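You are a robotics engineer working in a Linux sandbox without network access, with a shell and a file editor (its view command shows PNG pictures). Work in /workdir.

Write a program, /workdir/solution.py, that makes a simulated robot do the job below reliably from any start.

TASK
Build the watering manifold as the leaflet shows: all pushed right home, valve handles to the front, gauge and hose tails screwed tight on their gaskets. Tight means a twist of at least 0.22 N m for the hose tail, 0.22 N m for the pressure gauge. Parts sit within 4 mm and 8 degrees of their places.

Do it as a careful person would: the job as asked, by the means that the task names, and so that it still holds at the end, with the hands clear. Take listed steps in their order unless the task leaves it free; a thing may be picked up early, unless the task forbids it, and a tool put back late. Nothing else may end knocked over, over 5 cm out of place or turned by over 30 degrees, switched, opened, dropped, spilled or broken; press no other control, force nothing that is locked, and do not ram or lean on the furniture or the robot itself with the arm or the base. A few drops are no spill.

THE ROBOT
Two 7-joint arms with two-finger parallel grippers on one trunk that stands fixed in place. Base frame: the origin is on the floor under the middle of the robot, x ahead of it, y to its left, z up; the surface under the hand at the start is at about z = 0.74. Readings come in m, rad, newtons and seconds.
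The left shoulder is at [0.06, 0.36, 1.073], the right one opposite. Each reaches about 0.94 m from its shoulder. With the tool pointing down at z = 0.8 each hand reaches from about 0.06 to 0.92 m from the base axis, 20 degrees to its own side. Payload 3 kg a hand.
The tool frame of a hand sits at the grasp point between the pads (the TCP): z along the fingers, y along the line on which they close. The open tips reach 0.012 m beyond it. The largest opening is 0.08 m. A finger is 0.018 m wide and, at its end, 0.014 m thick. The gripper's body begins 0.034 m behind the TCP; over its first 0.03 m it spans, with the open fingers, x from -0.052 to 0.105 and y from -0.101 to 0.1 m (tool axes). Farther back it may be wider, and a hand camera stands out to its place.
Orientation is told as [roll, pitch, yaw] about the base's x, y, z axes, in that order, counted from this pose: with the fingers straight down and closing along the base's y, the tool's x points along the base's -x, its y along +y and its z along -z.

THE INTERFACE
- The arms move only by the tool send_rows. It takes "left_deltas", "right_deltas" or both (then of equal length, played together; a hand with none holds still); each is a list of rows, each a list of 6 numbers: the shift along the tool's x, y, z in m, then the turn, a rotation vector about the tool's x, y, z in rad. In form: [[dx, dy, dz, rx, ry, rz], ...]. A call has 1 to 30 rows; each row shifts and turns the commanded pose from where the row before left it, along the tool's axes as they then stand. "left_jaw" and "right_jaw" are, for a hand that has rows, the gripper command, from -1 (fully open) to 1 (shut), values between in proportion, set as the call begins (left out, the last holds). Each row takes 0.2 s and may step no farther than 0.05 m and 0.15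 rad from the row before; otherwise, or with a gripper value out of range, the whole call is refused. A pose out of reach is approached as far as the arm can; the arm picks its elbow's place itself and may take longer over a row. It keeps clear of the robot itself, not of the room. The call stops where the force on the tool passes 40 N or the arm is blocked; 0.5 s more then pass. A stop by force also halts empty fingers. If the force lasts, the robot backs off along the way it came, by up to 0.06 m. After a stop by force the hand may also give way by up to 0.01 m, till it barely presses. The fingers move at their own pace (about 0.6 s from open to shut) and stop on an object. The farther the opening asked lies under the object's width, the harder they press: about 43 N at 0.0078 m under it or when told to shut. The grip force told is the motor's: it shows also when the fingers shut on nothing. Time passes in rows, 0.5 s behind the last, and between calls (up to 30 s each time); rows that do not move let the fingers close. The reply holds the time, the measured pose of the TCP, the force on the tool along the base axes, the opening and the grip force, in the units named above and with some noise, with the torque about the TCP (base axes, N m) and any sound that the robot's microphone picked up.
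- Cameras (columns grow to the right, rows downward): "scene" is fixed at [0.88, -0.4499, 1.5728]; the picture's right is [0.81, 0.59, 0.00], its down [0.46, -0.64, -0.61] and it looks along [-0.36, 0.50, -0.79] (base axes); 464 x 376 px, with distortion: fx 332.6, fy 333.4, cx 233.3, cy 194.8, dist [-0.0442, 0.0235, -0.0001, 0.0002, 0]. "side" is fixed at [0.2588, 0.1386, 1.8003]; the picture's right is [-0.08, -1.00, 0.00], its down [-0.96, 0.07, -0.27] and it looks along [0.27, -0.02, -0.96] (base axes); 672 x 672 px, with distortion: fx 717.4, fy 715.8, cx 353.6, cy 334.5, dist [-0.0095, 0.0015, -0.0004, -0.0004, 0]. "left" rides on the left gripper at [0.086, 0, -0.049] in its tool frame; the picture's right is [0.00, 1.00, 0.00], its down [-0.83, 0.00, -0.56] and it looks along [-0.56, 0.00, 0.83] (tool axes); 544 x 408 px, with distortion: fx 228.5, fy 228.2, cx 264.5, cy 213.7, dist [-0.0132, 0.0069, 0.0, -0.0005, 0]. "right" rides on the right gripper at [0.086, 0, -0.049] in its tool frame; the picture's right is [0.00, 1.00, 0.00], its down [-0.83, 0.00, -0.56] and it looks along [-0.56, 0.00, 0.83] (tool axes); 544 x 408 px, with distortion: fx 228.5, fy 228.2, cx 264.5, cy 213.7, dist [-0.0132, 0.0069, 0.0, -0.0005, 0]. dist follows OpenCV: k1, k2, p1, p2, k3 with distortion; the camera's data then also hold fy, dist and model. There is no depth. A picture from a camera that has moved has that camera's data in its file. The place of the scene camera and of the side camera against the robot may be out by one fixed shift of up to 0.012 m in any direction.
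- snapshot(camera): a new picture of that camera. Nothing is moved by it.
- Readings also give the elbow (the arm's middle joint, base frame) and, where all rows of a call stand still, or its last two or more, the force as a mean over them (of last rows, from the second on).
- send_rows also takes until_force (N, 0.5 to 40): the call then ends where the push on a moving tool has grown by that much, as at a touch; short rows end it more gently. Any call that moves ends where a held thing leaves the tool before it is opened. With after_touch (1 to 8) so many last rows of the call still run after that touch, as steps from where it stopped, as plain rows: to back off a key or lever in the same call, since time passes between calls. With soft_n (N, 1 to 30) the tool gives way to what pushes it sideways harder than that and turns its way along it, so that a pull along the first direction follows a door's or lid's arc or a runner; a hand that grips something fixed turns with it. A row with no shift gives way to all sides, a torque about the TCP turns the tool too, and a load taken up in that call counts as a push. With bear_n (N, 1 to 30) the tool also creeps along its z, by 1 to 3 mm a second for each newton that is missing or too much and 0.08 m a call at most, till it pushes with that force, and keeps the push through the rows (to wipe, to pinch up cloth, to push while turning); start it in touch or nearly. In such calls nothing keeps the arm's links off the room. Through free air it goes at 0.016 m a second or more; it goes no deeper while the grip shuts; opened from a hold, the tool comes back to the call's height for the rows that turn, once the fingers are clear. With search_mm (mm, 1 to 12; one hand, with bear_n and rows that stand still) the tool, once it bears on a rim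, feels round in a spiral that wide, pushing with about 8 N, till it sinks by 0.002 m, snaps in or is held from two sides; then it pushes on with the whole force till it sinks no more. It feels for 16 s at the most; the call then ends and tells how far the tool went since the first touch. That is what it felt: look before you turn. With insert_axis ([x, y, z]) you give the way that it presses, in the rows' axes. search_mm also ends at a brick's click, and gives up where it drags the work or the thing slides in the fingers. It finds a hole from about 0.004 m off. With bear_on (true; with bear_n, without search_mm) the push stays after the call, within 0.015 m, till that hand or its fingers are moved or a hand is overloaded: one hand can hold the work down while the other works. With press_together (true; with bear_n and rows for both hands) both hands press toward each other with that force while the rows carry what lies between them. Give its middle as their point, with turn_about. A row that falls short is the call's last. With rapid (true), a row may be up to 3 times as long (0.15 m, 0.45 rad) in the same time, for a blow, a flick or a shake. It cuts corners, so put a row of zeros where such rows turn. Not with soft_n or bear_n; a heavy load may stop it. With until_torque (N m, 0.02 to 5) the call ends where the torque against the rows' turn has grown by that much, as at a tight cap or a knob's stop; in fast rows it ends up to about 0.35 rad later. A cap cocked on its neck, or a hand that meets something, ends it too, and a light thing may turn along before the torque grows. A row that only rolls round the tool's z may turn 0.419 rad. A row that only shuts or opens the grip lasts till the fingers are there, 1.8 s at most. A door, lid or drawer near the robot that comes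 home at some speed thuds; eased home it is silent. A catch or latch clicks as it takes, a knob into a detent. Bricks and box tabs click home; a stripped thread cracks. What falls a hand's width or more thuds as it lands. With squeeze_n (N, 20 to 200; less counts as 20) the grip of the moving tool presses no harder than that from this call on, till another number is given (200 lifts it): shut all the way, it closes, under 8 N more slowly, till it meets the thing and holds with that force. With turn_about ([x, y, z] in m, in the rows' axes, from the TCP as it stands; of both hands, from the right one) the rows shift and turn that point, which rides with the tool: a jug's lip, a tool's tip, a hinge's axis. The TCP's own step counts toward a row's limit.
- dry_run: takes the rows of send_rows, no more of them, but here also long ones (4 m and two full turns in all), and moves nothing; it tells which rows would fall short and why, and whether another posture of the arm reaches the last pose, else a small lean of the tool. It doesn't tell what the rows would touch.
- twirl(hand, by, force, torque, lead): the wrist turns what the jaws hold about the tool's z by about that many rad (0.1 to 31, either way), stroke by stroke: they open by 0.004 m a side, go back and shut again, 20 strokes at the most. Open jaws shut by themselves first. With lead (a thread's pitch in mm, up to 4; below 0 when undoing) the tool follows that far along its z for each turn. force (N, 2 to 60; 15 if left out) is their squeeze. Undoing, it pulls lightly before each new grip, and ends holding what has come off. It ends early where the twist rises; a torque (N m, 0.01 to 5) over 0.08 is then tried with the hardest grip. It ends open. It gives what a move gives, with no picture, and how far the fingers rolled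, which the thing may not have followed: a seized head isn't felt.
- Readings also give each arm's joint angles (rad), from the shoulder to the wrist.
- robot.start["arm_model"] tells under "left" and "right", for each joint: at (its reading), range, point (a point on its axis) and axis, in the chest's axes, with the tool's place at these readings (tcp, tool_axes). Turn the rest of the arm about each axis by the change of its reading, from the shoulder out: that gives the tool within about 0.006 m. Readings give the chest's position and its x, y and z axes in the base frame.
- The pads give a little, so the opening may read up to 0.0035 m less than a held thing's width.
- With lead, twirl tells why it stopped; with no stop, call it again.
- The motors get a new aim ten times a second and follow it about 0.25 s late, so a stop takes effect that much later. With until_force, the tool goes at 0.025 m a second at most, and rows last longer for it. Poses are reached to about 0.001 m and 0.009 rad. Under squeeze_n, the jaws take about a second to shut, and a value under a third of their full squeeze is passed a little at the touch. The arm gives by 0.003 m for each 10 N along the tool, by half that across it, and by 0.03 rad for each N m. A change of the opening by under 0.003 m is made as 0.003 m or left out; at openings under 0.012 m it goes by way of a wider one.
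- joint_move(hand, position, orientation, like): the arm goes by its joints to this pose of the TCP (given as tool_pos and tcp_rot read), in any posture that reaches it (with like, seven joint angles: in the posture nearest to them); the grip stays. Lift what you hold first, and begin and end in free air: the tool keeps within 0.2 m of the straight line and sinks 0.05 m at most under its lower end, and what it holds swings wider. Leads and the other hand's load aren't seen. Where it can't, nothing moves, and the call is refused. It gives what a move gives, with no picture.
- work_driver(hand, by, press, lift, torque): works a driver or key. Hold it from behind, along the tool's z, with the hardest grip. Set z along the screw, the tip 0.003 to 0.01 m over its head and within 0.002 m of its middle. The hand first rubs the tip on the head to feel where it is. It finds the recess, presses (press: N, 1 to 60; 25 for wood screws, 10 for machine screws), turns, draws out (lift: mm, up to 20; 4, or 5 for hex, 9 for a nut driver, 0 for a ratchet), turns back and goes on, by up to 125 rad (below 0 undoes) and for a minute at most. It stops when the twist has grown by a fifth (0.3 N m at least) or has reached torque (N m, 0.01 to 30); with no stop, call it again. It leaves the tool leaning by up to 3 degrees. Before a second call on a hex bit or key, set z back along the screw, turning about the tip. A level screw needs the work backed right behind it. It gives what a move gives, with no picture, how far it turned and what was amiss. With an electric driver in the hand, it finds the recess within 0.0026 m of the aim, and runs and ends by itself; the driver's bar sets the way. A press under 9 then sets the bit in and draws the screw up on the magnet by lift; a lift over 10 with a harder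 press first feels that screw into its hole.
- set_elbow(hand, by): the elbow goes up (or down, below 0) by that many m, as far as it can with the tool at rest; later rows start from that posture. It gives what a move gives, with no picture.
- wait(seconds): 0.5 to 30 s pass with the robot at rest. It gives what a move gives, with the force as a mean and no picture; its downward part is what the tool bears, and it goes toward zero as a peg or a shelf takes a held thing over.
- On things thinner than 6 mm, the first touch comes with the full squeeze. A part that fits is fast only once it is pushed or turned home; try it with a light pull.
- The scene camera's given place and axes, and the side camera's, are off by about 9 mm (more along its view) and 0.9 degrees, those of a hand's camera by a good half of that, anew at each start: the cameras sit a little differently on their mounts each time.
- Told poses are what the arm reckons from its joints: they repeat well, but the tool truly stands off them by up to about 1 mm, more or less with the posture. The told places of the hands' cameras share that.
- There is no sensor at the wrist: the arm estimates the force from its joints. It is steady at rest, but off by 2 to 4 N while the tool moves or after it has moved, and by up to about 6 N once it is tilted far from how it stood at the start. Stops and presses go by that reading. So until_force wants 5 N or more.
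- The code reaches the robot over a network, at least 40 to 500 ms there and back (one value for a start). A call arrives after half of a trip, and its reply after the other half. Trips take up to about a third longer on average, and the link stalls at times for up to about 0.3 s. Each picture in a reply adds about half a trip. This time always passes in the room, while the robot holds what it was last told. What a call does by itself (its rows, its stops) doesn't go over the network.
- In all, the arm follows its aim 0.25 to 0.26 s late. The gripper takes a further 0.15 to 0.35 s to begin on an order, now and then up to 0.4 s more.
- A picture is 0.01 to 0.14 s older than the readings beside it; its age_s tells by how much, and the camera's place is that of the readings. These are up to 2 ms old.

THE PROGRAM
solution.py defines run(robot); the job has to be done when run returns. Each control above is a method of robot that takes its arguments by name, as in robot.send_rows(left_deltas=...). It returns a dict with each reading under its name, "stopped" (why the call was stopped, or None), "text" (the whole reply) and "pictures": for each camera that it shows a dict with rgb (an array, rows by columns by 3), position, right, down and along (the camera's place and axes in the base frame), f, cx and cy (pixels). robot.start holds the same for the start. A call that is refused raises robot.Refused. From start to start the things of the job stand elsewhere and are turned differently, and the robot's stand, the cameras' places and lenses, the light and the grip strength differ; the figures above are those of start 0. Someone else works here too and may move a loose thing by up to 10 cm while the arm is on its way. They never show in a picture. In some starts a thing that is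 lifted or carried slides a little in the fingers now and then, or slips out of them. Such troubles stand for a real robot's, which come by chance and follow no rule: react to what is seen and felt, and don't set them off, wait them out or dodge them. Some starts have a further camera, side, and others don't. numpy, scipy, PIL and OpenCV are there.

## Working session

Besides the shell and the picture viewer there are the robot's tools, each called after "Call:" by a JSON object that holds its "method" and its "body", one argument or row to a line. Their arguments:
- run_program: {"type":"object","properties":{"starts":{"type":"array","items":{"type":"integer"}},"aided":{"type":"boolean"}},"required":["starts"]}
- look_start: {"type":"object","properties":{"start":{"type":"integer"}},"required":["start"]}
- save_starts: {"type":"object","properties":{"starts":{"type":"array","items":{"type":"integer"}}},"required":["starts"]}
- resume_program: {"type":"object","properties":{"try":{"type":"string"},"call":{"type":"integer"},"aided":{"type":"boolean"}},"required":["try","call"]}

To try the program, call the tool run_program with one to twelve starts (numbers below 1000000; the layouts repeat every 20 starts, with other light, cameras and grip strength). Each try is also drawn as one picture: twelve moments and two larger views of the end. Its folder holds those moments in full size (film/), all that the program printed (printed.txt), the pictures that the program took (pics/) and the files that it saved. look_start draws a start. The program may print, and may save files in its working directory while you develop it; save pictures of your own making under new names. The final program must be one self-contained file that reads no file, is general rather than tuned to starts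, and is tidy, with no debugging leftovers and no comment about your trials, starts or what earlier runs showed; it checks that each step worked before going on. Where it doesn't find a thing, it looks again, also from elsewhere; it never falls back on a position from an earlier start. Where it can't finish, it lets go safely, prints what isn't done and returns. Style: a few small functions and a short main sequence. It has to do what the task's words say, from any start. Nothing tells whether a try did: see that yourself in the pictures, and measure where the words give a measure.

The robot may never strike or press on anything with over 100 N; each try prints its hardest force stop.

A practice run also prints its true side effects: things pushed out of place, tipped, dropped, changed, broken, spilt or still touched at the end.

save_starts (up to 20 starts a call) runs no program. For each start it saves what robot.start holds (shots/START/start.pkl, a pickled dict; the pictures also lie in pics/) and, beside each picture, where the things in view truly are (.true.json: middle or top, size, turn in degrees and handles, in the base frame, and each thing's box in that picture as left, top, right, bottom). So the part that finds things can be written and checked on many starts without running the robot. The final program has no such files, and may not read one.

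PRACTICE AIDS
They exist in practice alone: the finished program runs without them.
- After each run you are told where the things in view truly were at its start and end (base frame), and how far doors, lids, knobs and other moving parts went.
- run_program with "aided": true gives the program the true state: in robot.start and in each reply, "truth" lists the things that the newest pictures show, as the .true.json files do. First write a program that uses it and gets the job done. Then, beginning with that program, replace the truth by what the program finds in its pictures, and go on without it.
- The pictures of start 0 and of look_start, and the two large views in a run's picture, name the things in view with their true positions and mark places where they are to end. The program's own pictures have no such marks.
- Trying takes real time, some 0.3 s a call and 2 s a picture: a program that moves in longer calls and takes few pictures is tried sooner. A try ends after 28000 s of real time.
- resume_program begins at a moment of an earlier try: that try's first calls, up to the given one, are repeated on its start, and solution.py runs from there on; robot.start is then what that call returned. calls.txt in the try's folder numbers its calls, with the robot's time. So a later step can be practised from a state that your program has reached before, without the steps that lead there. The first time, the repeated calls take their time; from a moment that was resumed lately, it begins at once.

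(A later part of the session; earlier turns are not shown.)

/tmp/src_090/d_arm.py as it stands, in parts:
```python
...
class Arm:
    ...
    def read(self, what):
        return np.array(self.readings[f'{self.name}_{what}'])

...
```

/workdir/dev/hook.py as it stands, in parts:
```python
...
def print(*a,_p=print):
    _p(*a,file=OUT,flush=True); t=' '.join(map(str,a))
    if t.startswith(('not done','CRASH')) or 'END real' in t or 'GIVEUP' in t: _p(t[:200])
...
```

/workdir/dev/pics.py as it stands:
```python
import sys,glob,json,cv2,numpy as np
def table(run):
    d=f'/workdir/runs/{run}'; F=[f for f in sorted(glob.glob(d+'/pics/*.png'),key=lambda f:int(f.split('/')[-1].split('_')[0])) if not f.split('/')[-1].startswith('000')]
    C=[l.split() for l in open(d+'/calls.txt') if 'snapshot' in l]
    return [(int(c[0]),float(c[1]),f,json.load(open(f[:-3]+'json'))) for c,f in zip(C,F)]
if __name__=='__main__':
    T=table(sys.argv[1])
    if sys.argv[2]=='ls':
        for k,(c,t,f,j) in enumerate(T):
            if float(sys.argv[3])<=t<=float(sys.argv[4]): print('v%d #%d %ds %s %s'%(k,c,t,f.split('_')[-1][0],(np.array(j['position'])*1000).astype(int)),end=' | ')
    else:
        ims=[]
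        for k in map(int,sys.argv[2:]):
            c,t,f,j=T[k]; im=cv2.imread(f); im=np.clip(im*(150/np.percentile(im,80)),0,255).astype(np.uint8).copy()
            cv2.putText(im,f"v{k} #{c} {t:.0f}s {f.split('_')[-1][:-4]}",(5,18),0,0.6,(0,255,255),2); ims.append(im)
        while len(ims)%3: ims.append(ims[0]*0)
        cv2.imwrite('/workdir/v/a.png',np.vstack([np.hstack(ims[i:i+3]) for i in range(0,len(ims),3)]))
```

View /workdir/v/a.png

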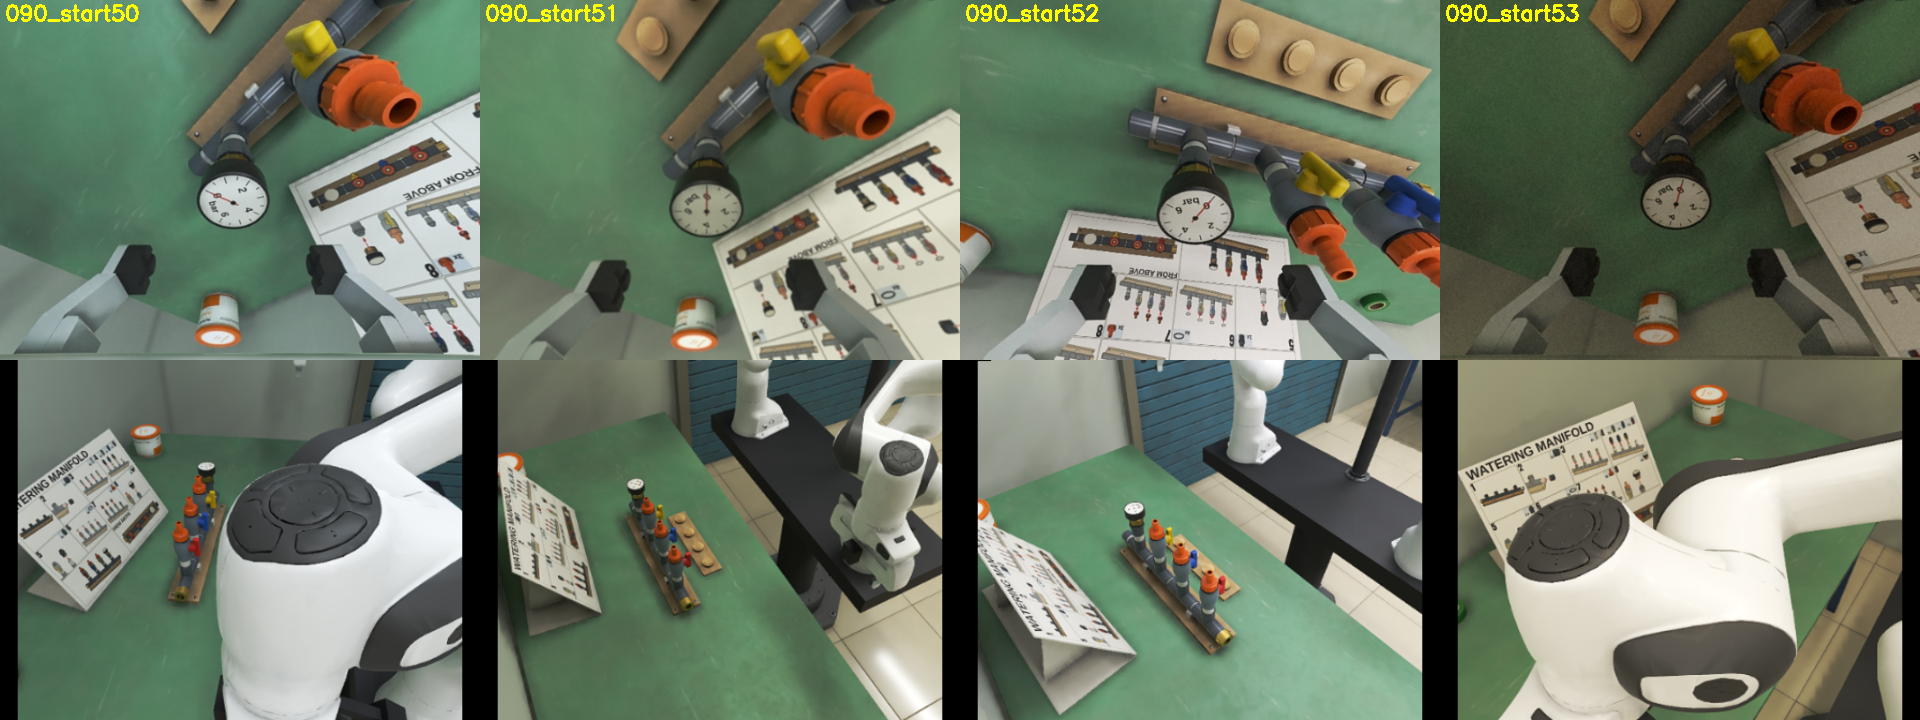

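```bash
cd /workdir; cat >> dev/offline.py <<'P'
def surveys(run):
    T=table(run); hi=[k for k,(c,t,f,j) in enumerate(T) if 1.11<j['position'][2]<1.13]; out=[]
    for k in hi:
        if out and k==out[-1][-1]+1 and len(out[-1])<10: out[-1].append(k)
        else: out.append([k])
    return [(s[0],s[-1]+1,T[s[0]][1]) for s in out if len(s)>5]
P
cat > /tmp/t3.py <<'P'
exec(open('/workdir/dev/offline.py').read())
for run in sys.argv[1:]: print(run,surveys(run))
P
python /tmp/t3.py 090_start50 090_start51 090_start52 090_start53; python dev/pics.py 090_start52 ls 560 2000 | tr '|' '\n' | grep -v -E " 11[12][0-9]\]" | sed -E 's/ +/ /g; s/#[0-9]+ //' | tr '\n' '|'
```

```text
090_start50 [(0, 10, 6.1), (27, 37, 188.2), (69, 79, 529.5), (89, 99, 699.0)]
090_start51 [(0, 10, 6.7), (26, 36, 189.7), (67, 77, 543.8), (86, 96, 702.5), (123, 133, 1481.9), (148, 158, 1943.2), (163, 173, 2050.8)]
090_start52 [(0, 10, 5.8), (75, 85, 887.2), (87, 97, 952.2), (119, 129, 1742.7)]
090_start53 [(0, 10, 6.2), (45, 55, 361.6), (73, 83, 684.1)]
v61 579s r [ 483 -159 875] | v62 600s r [ 486 -160 828] | v63 607s r [585 24 998] | v64 659s l [482 -10 874] | v65 676s l [484 -10 829] | v66 683s l [607 12 997] | v67 754s r [483 35 875] | v68 774s r [484 34 829] | v69 782s r [ 593 -185 972] | v70 837s l [385 -3 866] | v71 843s l [384 -4 806] | v72 851s l [ 607 201 1009] | v73 879s l [ 603 197 1106] | v74 883s l [ 604 86 1107] | v85 944s l [ 604 197 1106] | v86 947s l [ 603 86 1106] | v97 1014s l [ 607 202 1039] | v98 1021s l [605 202 980] | v99 1177s l [ 608 203 1022] | v100 1188s r [ 358 -157 867] | v101 1194s r [ 359 -158 806] | v102 1201s r [ 607 -14 1009] | v103 1243s r [ 594 4 1038] | v104 1249s r [595 4 981] | v105 1416s r [ 593 5 1023] | v106 1434s l [ 504 -216 916] | v107 1440s l [ 503 -217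 857] | v108 1462s l [432 231 867] | v109 1468s l [433 233 806] | v110 1478s l [ 606 12 1009] | v111 1518s l [ 608 12 1041] | v112 1524s l [608 12 981] | v113 1670s l [ 607 12 1022] | v114 1687s r [375 221 894] | v115 1694s r [376 221 834] | v116 1704s r [ 585 -164 1010] | v117 1731s r [ 600 -87 1080] | v118 1735s r [ 601 -197 1081] | v129 1808s r [ 587 -163 1042] | v130 1814s r [ 585 -165 984] | v131 1974s r [ 583 -165 1024] | |
```

```bash
cd /workdir; ls; wc -l src/*.py solution.py; cmp solution.py /tmp/solution_090.py && echo same
```

```text
dev
full.txt
pics
runs
shots
solution.py
src
start0
tru.py
v
    70 src/a_head.py
   153 src/b_shapes.py
   150 src/c_view.py
   177 src/d_arm.py
   187 src/e_find.py
    88 src/f_bench.py
   223 src/g_plan.py
   183 src/h_look.py
   324 src/i_work.py
    56 src/j_main.py
  1629 solution.py
  3240 total
same
```

```bash
cd /workdir; cat src/g_plan.py
```

```text
# ---------------------------------------------------------------- planning

@dataclass
class Kind:
    """How a part is handled."""
    height: float  # where it is gripped, over its foot
    width: float  # its width there
    depth: float  # how far it goes onto its stem
    slide: float  # how far it may slide in the fingers and still be held


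KINDS = {'end': Kind(0.022, 0.032, 0.022, 0.02), 'riser': Kind(0.058, 0.026, 0.0275, 0.02),
         'valve': Kind(0.05, 0.04, 0.024, 0.02), 'fallen valve': Kind(0.078, 0.026, 0, 0),
         'gasket': Kind(0.005, 0.034, 0.014, 0), 'fallen gasket': Kind(0.0135, 0.034, 0.014, 0),
         'adaptor': Kind(0.028, 0.036, 0.024, 0.02), 'tail': Kind(0.018, 0.034, 0.0105, 0.01),
         'gauge': Kind(0.046, 0.05, 0.0105, 0.01)}
PITCHES = deg([0, -15, 15, -27, 27, 42, 55])
SPINS = [frame(yaw=yaw) for yaw in deg(np.arange(0, 360, 15))]
PLAY = 0.016  # by this much the jaws are wider than a part when they come and go
TOUCH = 0.0022  # a smaller gap counts as touching
SHIFT_COST, TWIST_COST = 5, 2


def kind(thing):
    """A fallen valve has its handle in the way and is taken by its spigot; a gasket off its peg, by the very tips."""
    name, pose = thing.name.split()[-1], thing.pose
    fallen = {'valve': pose.tilt > 1, 'gasket': pose.tilt > 0.05 or pose.pos[2] < TABLE + 0.017}.get(name)
    return KINDS['fallen ' + name if fallen else name]


@dataclass
class Plan:
    """An arm takes a thing by a grip (the tool in the thing's frame) and brings it to a goal, against a way."""
    cost: float
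    arm: Arm
    thing: Thing
    grip: Pose
    opening: float
    goal: Pose
    way: np.ndarray
    seeming: np.ndarray = None  # how far off the thing seemed in the hand's camera just after it was gripped

    def seat(self, out=0.0):
        """The pose of the tool when the thing is that far from its goal."""
        return (self.goal @ self.grip).moved(self.way * out)

    def gap(self):
        """How far the held thing still is from its goal."""
        return (self.arm.pose.pos - self.seat().pos) @ self.way

    def holds(self):
        """Whether the fingers stand as far apart as the thing is wide at its grip."""
        width = self.arm.read('width')
        return width > 0.012 if self.opening == OPEN else -0.005 < width - kind(self.thing).width < 0.004

    def poses(self):
        return way_in(self.thing.pose @ self.grip, UP) + way_in(self.seat(), self.way)


def way_in(pose, way):
    """The poses on the way to a pose, the last first: from above, and then against that way."""
    steps = (0, 0), (0.02, 0), (0.045, 0), (0.045, 0.04), (0.045, 0.08)
    return [pose.moved(way * out + UP * up) for out, up in steps]


def lowest(pose, boxes):
    return (pose @ corners(boxes))[:, 2].min() - TABLE


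def clearance(poses, boxes, *clouds):
    """For each pose of the tool and each cloud of points: how far the tool's boxes stay from it, up to 2 cm."""
    points, owners = np.vstack(clouds), np.repeat(np.arange(len(clouds)), [len(cloud) for cloud in clouds])
    low, high = boxes[:, 0].min(0) - 0.02, boxes[:, 1].max(0) + 0.02
    gaps = np.full((len(poses), len(clouds)), 0.02)
    for pose, row in zip(poses, gaps):
        local = pose.inverse() @ points
        near = np.flatnonzero((local[:, 0] > low[0]) & (local[:, 0] < high[0]))
        near = near[((local[near] > low) & (local[near] < high)).all(1)]
        beyond = np.maximum(boxes[:, None, 0] - local[near], local[near] - boxes[:, None, 1])
        np.minimum.at(row, owners[near], beyond.max(-1).min(0))
    return gaps


def crowding(gaps):
    """The cost of such gaps: the first is that to what is fixed, the others are to parts that could be shifted."""
    if gaps[0] < TOUCH:
        return np.inf
    return SHIFT_COST * np.sum(gaps < TOUCH) + 3 * max(1 - gaps[gaps >= TOUCH].min() / 0.012, 0) ** 2


def costs(arm, poses, way, boxes, clouds):
    """How awkward each pose is for the arm, when it comes in against that way; infinite where it can't."""
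    keys = np.round([np.r_[pose.pos * 10, pose.rot.ravel()] for pose in poses], 2) + 0.0
    _, first, back = np.unique(keys, axis=0, return_index=True, return_inverse=True)
    poses, cost = [poses[k] for k in first], np.full(len(first), np.inf)
    angles, slack = arm.linkage.solve(poses)
    slack = np.minimum(slack, arm.linkage.solve([pose.moved(way * 0.04 + UP * 0.06) for pose in poses])[1])
    elbow_room = cKDTree(np.vstack(clouds)).query(arm.linkage.forward(angles)[2][:, 5])[0]
    clouds = [cloud[np.linalg.norm(cloud - poses[0].pos, axis=1) < 0.36] for cloud in clouds]
    for k in np.flatnonzero((slack > 0.04) & (elbow_room > 0.075)):
        if lowest(poses[k], boxes) > 0.001:
            lean = np.pi - poses[k].tilt
            cost[k] = (crowding(clearance(way_in(poses[k], way), boxes, *clouds).min(0)) + lean * (0.6 + 0.4 * lean)
                       + 0.1 * abs(angles[k, 6]) + 2 * max(1 - slack[k] / 0.4, 0) ** 2)
    return cost[back.ravel()]


def grips(thing, pitches, anyhow):
    """The ways to take a thing, across its axis or else anyhow: poses of the tool in the thing's frame."""
    back = kind(thing).height * (thing.name == 'gasket')  # a gasket stays ahead of the pads' middle at any pitch
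    points, axis = [thing.pose @ (UP * (kind(thing).height - back))], thing.pose.axis
    if anyhow:
        points, yaws = [thing.middle + axis * shift for shift in (0, -0.008, 0.008)], deg(np.arange(0, 360, 15))
    elif 'valve' in thing.name and axis[2] > 0.9:
        yaws = thing.pose.yaw + deg([-30, -15, 0, 15, 30, 150, 165, 180, 195, 210])
    elif abs(axis[2]) < 0.99:
        yaws = np.arctan2(axis[1], axis[0]) + deg([0, 180])
    else:
        yaws = thing.pose.yaw + deg(np.arange(0, 360, 30 if thing.name == 'gasket' else 15))
    levels = [0.002 - lowest(hand([0, 0, 0], 0, pitch), hand_boxes(OPEN)) for pitch in pitches]
    return [thing.pose.inverse() @ (hand(point, yaw, pitch) @ frame(z=-back)).raised(level)
            for point in points for yaw in yaws for pitch, level in zip(pitches, levels)]


def best_plan(bench, arms, things, goals, way, pitches=PITCHES, limit=np.inf, anyhow=False):
    """The least awkward way to bring one of the things to one of the goals, or None if it costs more than limit."""
    best = None
    for choice in (pitches[:1], pitches[1:]):
        for arm, thing in itertools.product(arms, things) if len(choice) else ():
            options, opening = grips(thing, choice, anyhow), OPEN if anyhow else kind(thing).width + PLAY
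            boxes, others = hand_boxes(opening), [part for part in bench.loose() if part is not thing]
            skins = [part.skin for part in others]
            taking = costs(arm, [thing.pose @ grip for grip in options], UP, boxes, [bench.points(others), *skins])
            usable = [k for k in np.argsort(taking)[:10 if anyhow else None] if taking[k] < limit]
            if usable:
                placing = costs(arm, [goal @ options[k] for k in usable for goal in goals], way, boxes,
                                [bench.points(bench.loose()), *skins])
                total = taking[usable, None] + placing.reshape(len(usable), -1)
                k, goal = np.unravel_index(total.argmin(), total.shape)
                if total.min() < limit:
                    limit = total.min()
                    best = Plan(limit, arm, thing, options[usable[k]], opening, goals[goal], way)
        if limit < 1.3:
            break
    return best


def blockers(bench, poses, opening, but=None):
    """The loose parts that the hand would touch at those poses."""
    return [part for part in bench.loose()
            if part is not but and clearance(poses, hand_boxes(opening), part.skin).min() < TOUCH]


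def free_spots(bench, thing, busy):
    """A few spots with room, off the busy poses of a hand, by preference in reach of both arms and off the edge."""
    spots, taken = bench.spots[:, :2], np.vstack([bench.points()] + [pose @ corners(hand_boxes(OPEN)) for pose in busy])
    room = cKDTree(taken[:, :2]).query(spots)[0]
    reach = np.array([np.linalg.norm(spots - arm.linkage.points[0, :2], axis=1) for arm in bench.arms])
    merit = np.minimum(room, 0.1) - 0.4 * np.maximum(reach.max(0) - 0.74, 0) - 0.4 * np.maximum(0.36 - reach.min(0), 0)
    merit += 0.3 * np.minimum(bench.inland(spots), 0.17)
    merit = np.where(room > 0.05, merit - 0.02 * np.linalg.norm(spots - thing.middle[:2], axis=1), -np.inf)
    for _ in range(4):
        best = spots[merit.argmax()]
        if np.isfinite(merit.max()):
            yield np.r_[best, 0]
        merit[np.linalg.norm(spots - best, axis=1) < 0.1] = -np.inf


def plan_aside(bench, thing, busy, anyhow):
    """A plan for putting a thing on a free spot, or None. Held across its axis, it is turned as upright as can be."""
    centred = thing.pose.moved(-thing.middle)
    hinge = unit(np.cross(centred.axis + X * 1e-6, UP))
    swings = [0] if anyhow else [centred.tilt] + [swing for swing in deg([87, 76, 0]) if swing < centred.tilt - 0.01]
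    for swing, spot in itertools.product(swings, list(free_spots(bench, thing, busy))):
        turned = grounded(thing.shape, Pose(spot * 0, turn(hinge * swing)) @ centred)
        goals = [(spin @ turned).moved(spot + UP * 0.001) for spin in SPINS]
        plan = best_plan(bench, bench.arms, [thing], goals, UP, limit=SHIFT_COST, anyhow=anyhow)
        if plan:
            return plan
    return None


def holding_width(stem):
    return 0.036 if 'valve' in stem.name else 0.046


def swept(nut):
    """Points on the space through which a hand passes while it twirls the nut."""
    tool = nut.pose @ hand(UP * kind(nut).height)
    return np.array([tool @ (np.hypot(*np.abs(box[:, :2]).max(0)) * part * spin.rot[0] + UP * box[1, 2])
                     for box in hand_boxes(kind(nut).width + 0.008) for part in (0.6, 0.8, 1) for spin in SPINS])


def hold_path(bench, arm, stem, nut):
    """The way on which an arm, camera down, comes to hold a valve by its handle or the adaptor by its foot.

    It stays under the other hand, which twirls the nut. Returns the cost and the poses, None if there is no way.
    """
    front, boxes = bench.fixtures[0].pose.yaw, hand_boxes(holding_width(stem))
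    seats = [nut.pose @ spin @ hand(UP * kind(nut).height) for spin in SPINS]
    if np.isinf(costs(bench.other(arm), seats, UP, hand_boxes(OPEN), [bench.points(bench.loose() + [stem])])).all():
        return np.inf, None
    if 'valve' in stem.name:
        point, yaws = frame(*stem.pose.pos, front) @ (-0.0355, 0, 0.0175), {0: 0, 4: 1, -4: 1}
    else:
        point, yaws = stem.pose @ (0, 0, 0.006), {yaw: yaw / 200 for yaw in (15, 25, 35, 45, 60, 75, 90)}
    clouds = [np.vstack([bench.points(bench.loose()), nut.skin])] + [part.skin for part in bench.loose()]
    twirling, options = swept(nut), []
    for yaw, pitch in itertools.product(yaws, (-62, -66, -70, -74, -77)):
        hold = hand(point, front + deg(yaw), deg(pitch))
        path = [(hold @ frame(z=-0.008 - out)).moved(UP * up)
                for out, up in ((0.035, 0.06), (0.035, 0.03), (0.035, 0), (0.015, 0), (0, 0))]
        gaps = clearance(path, boxes, *clouds).min(0)
        gaps[0] = min(gaps[0], clearance(path[-1:], boxes, twirling).min())
        cost, slack = crowding(gaps) + yaws[yaw], arm.linkage.solve(path)[1].min()
        if slack > 0.04:
            options.append((cost + max(1 - slack / 0.2, 0), path, True))
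        stage = hand(path[0].pos + [-0.03, 0.15 * arm.side, 0.05], front, deg(-30))  # from here the elbow swings aside
        options.append((cost + TWIST_COST, [stage] + path, False))
    for cost, path, sure in sorted(options, key=lambda option: option[0]):
        if np.isfinite(cost) and (sure or arm.reaches(path)):
            return cost, path
    return np.inf, None
```

```bash
cd /workdir; cat src/i_work.py
```

```text
# ---------------------------------------------------------------- handling the parts

def take(bench, plan):
    """Goes to a part, looks at it from close by, closes on it and lifts it, unless it is on its stem already."""
    arm, thing = plan.arm, plan.thing
    travel(bench, arm, (thing.pose @ plan.grip).moved(UP * 0.06), plan.opening)
    view = arm.look()
    check_unmoved(bench, view)
    locate(thing, view)
    arm.move((thing.pose @ plan.grip).moved(UP * 0.045))
    arm.move(thing.pose @ plan.grip, 0.005, until_force=10)
    (pinch if thing.name == 'gasket' else grasp)(plan)
    if not thing.mounted:
        arm.load = plan
        arm.move(arm.aim.moved(UP * 0.02), 0.005)


def grasp(plan):
    """Grips a rigid part, and notes how it looks in the hand."""
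    arm, thing = plan.arm, plan.thing
    for _ in range(3):
        arm.jaws(0)
        if arm.read('grip_force') > 10:
            break
    if not plan.holds():
        raise Trouble(f'the fingers did not close on the {thing.name}')
    plan.grip = thing.pose.inverse() @ arm.pose
    plan.seeming, _ = in_hand(arm.look(), plan, np.zeros(4), (0.002, 0.002, 0.002, 0.02))


def reach_round(plan):
    """Centres the fingers on a gasket, with their tips well past it, or else just off what it lies on."""
    arm, ring = plan.arm, plan.thing
    pose = ring.pose @ plan.grip
    arm.settle(pose)
    sink = (ring.pose.pos - pose.pos) @ pose.axis - KINDS['gasket'].height
    if sink > 0.002:
        arm.try_move(pose @ frame(z=sink), 0.002, until_force=6)
        plan.grip = plan.grip @ frame(z=(arm.pose.pos - pose.pos) @ pose.axis - 0.0004)
        arm.settle(ring.pose @ plan.grip)


def pinch(plan):
    """Lifts a gasket, held so lightly that it stays round and does not creep out.

    The jaws move in whole millimetres from where they stand: after a firm grip, going off and back leaves a light one.
    """
    reach_round(plan)
    arm, pose = plan.arm, plan.thing.pose @ plan.grip
    for asked in ((0.032, 0.032, 0.033, 0.031) if kind(plan.thing) is KINDS['gasket'] else (0.035, 0.034, 0.033)) * 2:
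        arm.move(pose, opening=0.04)
        width = arm.jaws(asked)
        if arm.read('grip_force') > 2:
            arm.jaws(width + 0.005)
            arm.jaws(width)
        if 0.5 < steady_grip(arm) < 1.7:
            arm.try_move(pose.moved(UP * 0.014), 0.002)
            slide = gasket_slide(arm.look(), plan)
            if slide < 0.003:
                return
            arm.try_move(pose.moved(UP * min(slide, 0.014)), 0.002)  # sets it down again without pressing on it
            break
    raise Trouble('the gasket could not be held lightly')


def steady_grip(arm):
    forces = []
    for _ in range(3):
        arm.call('wait', seconds=0.5)
        forces.append(arm.read('grip_force'))
    return np.mean(forces)


def let_go(arm):
    """Opens the fingers and lifts them off the part."""
    arm.jaws(min(arm.read('width') + PLAY, OPEN))
    arm.load = None
    arm.move(arm.aim.moved(UP * 0.05), 0.01)


def put_down(bench, plan):
    """Sets the held part on the table."""
    travel(bench, plan.arm, plan.seat(0.03))
    plan.arm.try_move(plan.seat(), 0.005, until_force=8)
    let_go(plan.arm)
    plan.thing.pose = frame(*plan.goal.pos[:2], TABLE, plan.goal.yaw) if 0.01 < plan.goal.tilt < 0.7 else plan.goal


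def shift_aside(bench, things, busy=()):
    """Moves the first of those things that can be moved to a free spot, if need be anyhow, or else a neighbour."""
    def distance(part):
        return min((np.linalg.norm(part.middle - thing.middle) for thing in things), default=np.inf)

    movable = [part for part in sorted(bench.loose(), key=distance)
               if not part.mounted and kind(part) != KINDS['gasket']]
    choices = [(thing, thing.vague) for thing in things if thing in movable]
    choices += [(thing, not anyhow) for thing, anyhow in choices if thing.pose.tilt > 1 and thing.name != 'gasket']
    choices += [(part, part.vague) for part in movable if part not in things and distance(part) < 0.12]
    for thing, anyhow in choices:
        plan = plan_aside(bench, thing, busy, anyhow)
        if plan:
            take(bench, plan)
            put_down(bench, plan)
            return survey(bench) if anyhow or thing.vague else None
    raise Trouble('nothing can be shifted to make room')


def arrange(bench, name, home, arms, pitches=PITCHES):
    """A plan for bringing such a part home. What prevents that is moved first: a neighbour, or the part itself."""
    mounted = [thing for thing in bench.loose(name) if thing.mounted]
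    goals = [home] if mounted or 'valve' in name else [home @ spin for spin in SPINS]
    for _ in range(7):
        things = mounted or bench.loose(name)
        if not things:
            raise Trouble(f'no {name} is in sight')
        standing = [thing for thing in things if thing.pose.tilt < home.tilt + 0.3 and not thing.vague]
        plan = best_plan(bench, arms, standing, goals, home.axis, pitches)
        in_the_way = blockers(bench, plan.poses(), plan.opening, but=plan.thing) if plan else []
        if plan and not in_the_way:
            return plan
        shift_aside(bench, in_the_way + things, plan.poses() if plan else ())
    raise Trouble(f'there is no way to bring the {name} to its place')


def bring(bench, plan):
    """Carries the part to the stem that takes it."""
    travel(bench, plan.arm, plan.seat(kind(plan.thing).depth + 0.025))


def line_up(plan, stem):
    """Looks at the held part and the stem, and holds the one just before the other."""
    view = plan.arm.look()
    slide = gasket_slide(view, plan) if plan.thing.name == 'gasket' else None
    if slide == np.inf or not plan.holds():
        raise Trouble(f'the {plan.thing.name} is no longer held as it was taken')
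    if slide is None:
        check_grip(view, plan)
    else:
        plan.grip = plan.grip @ frame(z=-max(slide - 0.002, 0))
    plan.goal = plan.goal.moved(misplacement(stem, plan.goal, view))
    plan.arm.settle(plan.seat(kind(plan.thing).depth + 0.003))


def feel_in(plan, slack, force):
    """Slides the part on; if it is stopped more than slack from its seat, it feels round for the opening."""
    arm = plan.arm
    arm.try_move(plan.seat(0.002), 0.004, until_force=7)
    if plan.gap() > slack:
        arm.follow([arm.aim] * 2, bear_n=force, search_mm=5, insert_axis=(-plan.way @ arm.aim.rot).tolist())


def confirm(plan, home):
    """Looks whether the part sits in its place, and if so counts it as fitted."""
    seen = sighting(plan.thing.name, plan.goal, [plan.arm.look()])
    if not seen or not in_place(seen, plan.goal):
        raise Trouble(f'the {plan.thing.name} is not seen in its place')
    plan.thing.pose, plan.thing.mounted, plan.thing.fitted = home, True, True


def in_place(thing, home):
    """Whether it is seen right down on its stem, and a valve with its handle to the front."""
    off = home.inverse() @ thing.pose
    turned = 'valve' in thing.name and abs(off.yaw) > deg(5)
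    return abs(off.pos[2]) < 0.004 and np.hypot(*off.pos[:2]) < 0.006 and not turned


def push_on(bench, name, home, stem):
    """Fits a part that is pushed home."""
    plan = arrange(bench, name, home, bench.arms)
    take(bench, plan)
    for _ in range(2):
        if plan.thing.mounted:
            plan.arm.move(plan.seat(plan.gap()))
        else:
            bring(bench, plan)
            line_up(plan, stem)
            feel_in(plan, 0.008, 20)
        plan.arm.try_move(plan.seat(-0.02), 0.002, until_force=25)
        if plan.gap() < 0.01:
            let_go(plan.arm)
            return confirm(plan, home)
        plan.arm.move(plan.seat(kind(plan.thing).depth + 0.01), 0.005)
    raise Trouble(f'the {name} does not go home')


def hook_on(bench, plan):
    """Slips the held gasket over the spigot.

    Level, it would catch on the rim and tip. So its one side is let down beside the spigot and drawn against it,
    and from there it is rolled on.
    """
    def path(hinge):
        return [Pose(plan.goal.pos + np.cross(UP, hinge) * aside + UP * out, turn(hinge * deg(tip)) @ plan.goal.rot)
                @ plan.grip for aside, out, tip in steps]

    low = max(0.011 - plan.grip.pos[2], 0.001)
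    steps = (-0.005, 0.017, 0), (-0.005, 0.014, 17), (0.0035, 0.0115, 17), (0.003, 0.0085, 6), (0.002, low, 0)
    paths = [path(plan.seat().rot[:, 1] * side) for side in (1, -1)]
    cost = costs(plan.arm, [poses[2] for poses in paths], UP, hand_boxes(plan.opening), [bench.points(bench.loose())])
    for pose in paths[cost.argmin()]:
        plan.arm.move(pose, 0.001)


def lay_gasket(bench, name, home, stem):
    """Puts a gasket over the spigot and strokes it down."""
    ring = next((ring for ring in bench.loose(name) if ring.mounted), None)
    if not ring:
        plan = arrange(bench, name, home, bench.arms, deg([0, -10, 10]))
        take(bench, plan)
        bring(bench, plan)
        line_up(plan, stem)
        hook_on(bench, plan)
        let_go(plan.arm)
        if not stroke_down(bench, plan.arm, plan.goal, stem):
            raise Trouble('the gasket is not on the spigot')
        ring = plan.thing
    ring.pose, ring.mounted, ring.fitted = home, True, True


def feel_for_gasket(bench, name, home, stem):
    """Feels whether a gasket has stayed on the spigot, and strokes it down. Returns it, or None."""
    arm = bench.arms[int(home.pos[1] < 0)]
    travel(bench, arm, hand(home.pos + UP * 0.06))
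    stayed = stroke_down(bench, arm, home.moved(misplacement(stem, home, arm.look())), stem)
    return Thing(name, home, mounted=True) if stayed else None


def stroke_down(bench, arm, home, stem):
    """Runs the fingertips down beside the spigot till, crosswise, they get as low as a flat gasket lets them.

    Tells whether there is a gasket: without one they get lower still.
    """
    top = home.pos + UP * 0.014
    yaws = bench.fixtures[0].pose.yaw + deg([45, -45])  # on these sides a finger does not meet a valve's handle
    yaws = [*sorted(yaws, key=lambda yaw: abs(np.cos(yaw - (arm.aim @ DOWN).yaw))), yaws.mean()]
    poses = [hand(top, yaw) for yaw in yaws]
    possible = np.isfinite(costs(arm, poses, UP, hand_boxes(0.045), [bench.points([stem])]))
    poses, flat = list(itertools.compress(poses, possible)), set()
    for pose in poses * 4:
        arm.move(pose.moved(UP * 0.025), opening=0.029)
        arm.settle(pose.moved(UP * 0.018))
        arm.try_move(pose.moved(-UP * 0.006), 0.002, until_force=6)
        gap = arm.pose.pos[2] - top[2]
        let_go(arm)
        flat = flat | {pose} if gap < 0.002 else set()
        if gap < -0.0022 or flat >= set(poses[:2]):
            return gap >= -0.0022
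    raise Trouble('the gasket does not lie flat')


def set_on(bench, name, home, stem):
    """Sets a part with a nut on its spigot. The thread takes it at the first touch, so it is never drawn back."""
    plan = arrange(bench, name, home, bench.arms)
    take(bench, plan)
    bring(bench, plan)
    line_up(plan, stem)
    plan.arm.load = None
    feel_in(plan, 0.0095, 8)
    plan.thing.pose, plan.thing.mounted = Pose(plan.goal.pos + UP * plan.gap(), home.rot), True
    let_go(plan.arm)


def choose_twirlers(bench, stem, nut, again):
    """The arms that may twirl the nut because the other one can hold the stem well; parts in its way are moved.

    If it is done again after a failure, the arms take turns.
    """
    for _ in range(4):
        for arm in bench.arms:
            park(bench, arm)
        ways = [hold_path(bench, arm, stem, nut) for arm in bench.arms]
        least, path = min(ways, key=lambda way: way[0])
        limit = SHIFT_COST if again else min(least + 0.8, SHIFT_COST)
        twirlers = [bench.other(arm) for arm, (cost, _) in zip(bench.arms, ways) if cost < limit]
        if twirlers:
            return [twirlers[bench.surveys % len(twirlers)]] if again else twirlers
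        if path:
            shift_aside(bench, blockers(bench, path, holding_width(stem)), path)
    raise Trouble(f'no hand can hold the {stem.name}')


@contextmanager
def holding(bench, arm, stem, nut):
    """Holds the stem for the time being. The hand comes and goes while the other one is out of its way."""
    other, passed = bench.other(arm), []
    park(bench, other)
    cost, path = hold_path(bench, arm, stem, nut)
    if cost >= SHIFT_COST:
        raise Trouble(f'the {arm.name} hand cannot get at the {stem.name}')
    travel(bench, arm, path[0], holding_width(stem))
    try:
        for pose in path[1:]:
            passed.append(arm.aim)
            arm.move(pose, 0.01 + 0.2 * apart(pose, path[-1]))
        arm.settle(path[-1])
        if arm.jaws(0) < 0.006:
            raise Trouble(f'the fingers did not close on the {stem.name}')
        arm.busy = True
        yield
    finally:
        with suppress(Trouble):
            let_go(other)
            park(bench, other)
        arm.busy = False
        arm.jaws(holding_width(stem))
        for pose in reversed(passed):
            arm.try_move(pose, 0.02)


def screw_on(bench, name, home, stem):
    """Fits a part with a nut: one hand twirls it tight while the other keeps the stem from turning along."""
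    nut, again = Thing(name, home), any(part.mounted for part in bench.loose(name))
    if not again:
        set_on(bench, name, home, stem)
    plan = arrange(bench, name, home, choose_twirlers(bench, stem, nut, again), PITCHES[:1])
    arm, stopped = plan.arm, ''
    with holding(bench, bench.other(arm), stem, nut):
        take(bench, plan)
        for _ in range(6):
            stopped = stopped or arm.call('twirl', hand=arm.name, by=9.5, force=20, torque=0.3, lead=1.8)
        if 'rose to the torque' not in stopped or plan.gap() > 0.005:
            raise Trouble(f'the {name} did not get tight')
    travel(bench, arm, plan.seat(0.05))
    confirm(plan, home)
```

```bash
cd /workdir; cat dev/offline.py; cat src/j_main.py; cat src/f_bench.py; ls runs | tail -5; cat runs/090_start52/printed.txt | head -30
```

```text
exec(open('/workdir/dev/lib.py').read())
from pics import table
import os
class Fake:
    def __init__(s): s.start=pickle.load(open(sorted(glob.glob('/workdir/shots/*/start.pkl'))[0],'rb'))
def views_of(run,b):
    V=[]
    for c,t,f,j in table(run):
        cam=f.split('_')[-1][:-4]; arm=b.arms[cam=='right']; j=dict(j,rgb=cv2.imread(f)[...,::-1].copy())
        V.append(lambda op=0.08,j=j,arm=arm,cam=cam:mk(j,arm,cam,op))
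    return V
def mk(j,arm,cam,op):
    v=View(j,arm.camera,None,op); v.tool=v.told@CAMT.inverse(); v.cam=cam; return v
def setup(run):
    b=Bench(Fake()); V=views_of(run,b); f=f'/workdir/runs/{run}/cal.pkl'
    if os.path.exists(f):
        d=pickle.load(open(f,'rb')); b.fixtures=[Thing(n,Pose(p,r)) for n,p,r in d['fix']]
        for a,(m,g) in zip(b.arms,d['cams']): a.camera.mount,a.camera.green=m,g
        return b,V
    S=[v() for v in V[:20]]
    for a in b.arms: a.camera.learn_green([v for v in S[:10] if v.cam==a.name])
    b.find_fixtures(Evidence(S[:10]))
    for a in reversed(b.arms): print('cal',calibrate(a,[v for v in S[10:] if v.cam==a.name],b.fixtures))
    pickle.dump(dict(fix=[(t.name,t.pose.pos,t.pose.rot) for t in b.fixtures],cams=[(a.camera.mount,a.camera.green) for a in b.arms]),open(f,'wb'))
    return b,V
def surveys(run):
    T=table(run); hi=[k for k,(c,t,f,j) in enumerate(T) if 1.11<j['position'][2]<1.13]; out=[]
    for k in hi:
        if out and k==out[-1][-1]+1 and len(out[-1])<10: out[-1].append(k)
        else: out.append([k])
    return [(s[0],s[-1]+1,T[s[0]][1]) for s in out if len(s)>5]
# ---------------------------------------------------------------- the job

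def free_hands(bench):
    """Puts what is still held back where it was taken, and lifts both hands."""
    for arm in bench.arms:
        plan = arm.load
        with suppress(Trouble):
            if plan:
                if apart(arm.pose, plan.seat()) < 0.05:
                    arm.move(plan.seat(0.05), 0.005)
                put_down(bench, replace(plan, goal=plan.thing.pose, way=UP))
        with suppress(Trouble):
            let_go(arm)
            arm.move(arm.aim.raised(1.0))


def persist(bench, what, *steps):
    """Does the last of the steps. If it fails, frees the hands and does them all, a few times over."""
    for attempt in range(12):
        try:
            for step in steps if attempt else steps[-1:]:
                step()
            return
        except Trouble as trouble:
            print(f'{what}: {trouble}')
            free_hands(bench)
    raise Trouble(what)


def fit(bench, name, place):
    """Fits one part. After a mishap it first finds out whether the part is on its stem, and where all else is."""
    home = bench.fixtures[0].pose @ place
    stems = [part for part in bench.parts if part.fitted and part.name != 'gasket'
             and np.linalg.norm((part.pose.pos - home.pos)[:2]) < 0.02]
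    stem = max(stems, key=lambda part: part.pose.pos[2], default=bench.fixtures[0])
    work = {'gasket': lay_gasket, 'hose tail': screw_on, 'gauge': screw_on}.get(name, push_on)

    def take_stock():
        stayed = (feel_for_gasket if name == 'gasket' else look_at_stem)(bench, name, home, stem)
        bench.parts = [part for part in bench.parts if part.fitted or not part.mounted] + ([stayed] if stayed else [])
        survey(bench)

    persist(bench, f'fitting the {name}', take_stock, lambda: work(bench, name, home, stem))


def run(robot):
    bench = Bench(robot)
    try:
        persist(bench, 'finding the parts', lambda: survey(bench))
        for name, place in LEAFLET:
            fit(bench, name, place)
    except Trouble:
        print('not done:', ', '.join(bench.missing()))
    for arm in bench.arms:
        with suppress(Trouble):
            park(bench, arm)
# ---------------------------------------------------------------- the table and what stands on it

# The parts in the leaflet's order, each with its place on the manifold.
LEAFLET = [('stop end', frame(y=-0.194, z=0.036, yaw=deg(-90), pitch=deg(90))),
           *[('riser', frame(y=y, z=0.055)) for y in SOCKETS],
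           *[(name, frame(y=y, z=0.101, yaw=np.pi)) for name, y in zip((*VALVES, 'adaptor'), SOCKETS)],
           *[('gasket', frame(y=y, z=z)) for y, z in zip(SOCKETS, (0.165, 0.165, 0.165, 0.139))],
           *[('hose tail', frame(y=y, z=0.1665)) for y in SOCKETS[:3]],
           ('gauge', frame(y=SOCKETS[3], z=0.1405))]
DULL = ('adaptor', 'stop end', 'gasket')
SURE, LIKELY = 1.8, 1.5  # ratings of a guess


class Bench:
    """The two arms and what is known about the table: its fixtures, the parts, and clutter that is in the way."""

    def __init__(self, robot):
        readings = dict(robot.start)
        self.arms = [Arm(robot, name, readings) for name in ('left', 'right')]
        self.fixtures, self.parts, self.surveys, self.calibrated = [], [], 0, False
        self.clutter = self.spots = np.zeros((0, 3))
        self.edge = 0.0

    def other(self, arm):
        return self.arms[arm is self.arms[0]]

    def loose(self, name=None):
        return [part for part in self.parts if not part.fitted and name in (None, part.name)]

    def missing(self):
        """The names of the parts that are still to be fitted."""
        return [name for name, _ in LEAFLET[sum(part.fitted for part in self.parts):]]

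    def inland(self, points):
        """How far the points are from the table's near edge."""
        return points[..., 0] - self.edge

    def points(self, without=()):
        """Points on everything that a hand could touch."""
        return np.vstack([self.clutter] + [thing.skin for thing in self.fixtures + self.parts if thing not in without])

    def find_fixtures(self, evidence, known=()):
        """Finds the manifold, unless it is known, and the strip of pegs, roughly."""
        found = list(known)
        for name, yaws in (('manifold', range(-20, 21, 2)), ('peg strip', range(-90, 90, 4)))[len(found):]:
            _, thing = next(evidence.candidates(name, [frame(z=TABLE, yaw=deg(yaw)) for yaw in yaws], found), (0, None))
            if thing is None:
                raise Trouble(f'the {name} is not in sight')
            found.append(thing)
        self.fixtures = found

    def doubts(self, evidence):
        """No part is sought out of reach, and few lie off the table or on a large thing such as the leaflet."""
        fixed = evidence.near(np.vstack([thing.skin for thing in self.fixtures]), 0.03)
        large = distance_transform_edt(~(evidence.bare | fixed)) * evidence.CELL > 0.04
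        large[:, [0, -1]] = ~evidence.bare[:, [0, -1]]
        reached = evidence.near(np.array([arm.linkage.points[0] for arm in self.arms]), 0.8)
        return 0.3 * evidence.near(evidence.ground[large], 0.06) + ~reached

    def find_parts(self, evidence, views):
        """Finds the loose parts: gaskets on pegs, then parts on the table, on a board or leaning, bright ones first."""
        rings = [Thing('gasket', self.fixtures[1].pose @ peg) for peg in PEGS]
        self.parts = [part for part in self.parts if part.mounted]
        self.parts += [ring for ring in rings if np.median(contrasts(ring.pose, views) or [1]) < 0.6]
        wanted = Counter(name for name, _ in LEAFLET) - Counter(part.name for part in self.parts)
        evidence.doubt, guesses = self.doubts(evidence), []
        for (level, leaning), dull in itertools.product(((0, False), (0.01, False), (0.003, True)), (False, True)):
            names = [name for name, count in wanted.items() if count and dull == (name in DULL)]
            for name in names:
                guesses += search(name, wanted[name], evidence, views, self.fixtures + self.parts, level, leaning)
            for rating, thing in sorted(guesses, key=lambda guess: -guess[0]):
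                enough = LIKELY if leaning and thing.name in names else SURE
                if rating > enough and wanted[thing.name] and not any(overlap(thing, part) for part in self.parts):
                    thing.vague = rating < SURE and thing.pose.tilt > 0.1 and thing.name != 'gasket'
                    wanted[thing.name] -= 1
                    self.parts.append(thing)

    def map_table(self, evidence):
        """Notes the spots of bare table. Whatever else hides the table is clutter, as tall as a leaning leaflet."""
        ground, empty, bare = evidence.ground, evidence.empty, evidence.bare
        self.edge = np.median(ground[bare.argmax(0), 0, 0])
        self.spots, self.clutter = ground[distance_transform_edt(bare) * evidence.CELL > 0.05][::7], np.zeros((0, 3))
        hidden = np.maximum.accumulate(bare, axis=0) & ~bare & ~evidence.near(self.points(), 0.03)
        hidden = cv2.morphologyEx(hidden.astype(np.uint8), cv2.MORPH_OPEN, np.ones((5, 5)))
        slope = 0.05 + 1.8 * cv2.dilate(np.cumsum(hidden, axis=0) * evidence.CELL, np.ones((1, 21)))
        heights = hidden * np.where(empty.any(0), empty.argmax(0) * evidence.CELL + 0.01, np.minimum(slope, 0.28))
        shell = [(heights > z) & (cv2.erode(heights, np.ones((7, 7))) < z + 0.012) for z in np.arange(24) * 0.012]
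        self.clutter = np.vstack([ground[::3, ::3][layer[::3, ::3]] + UP * k * 0.012 for k, layer in enumerate(shell)])
089_start49
090_start50
090_start51
090_start52
090_start53
fitting the hose tail: nothing can be shifted to make room
fitting the hose tail: nothing can be shifted to make room
fitting the gauge: nothing can be shifted to make room
```

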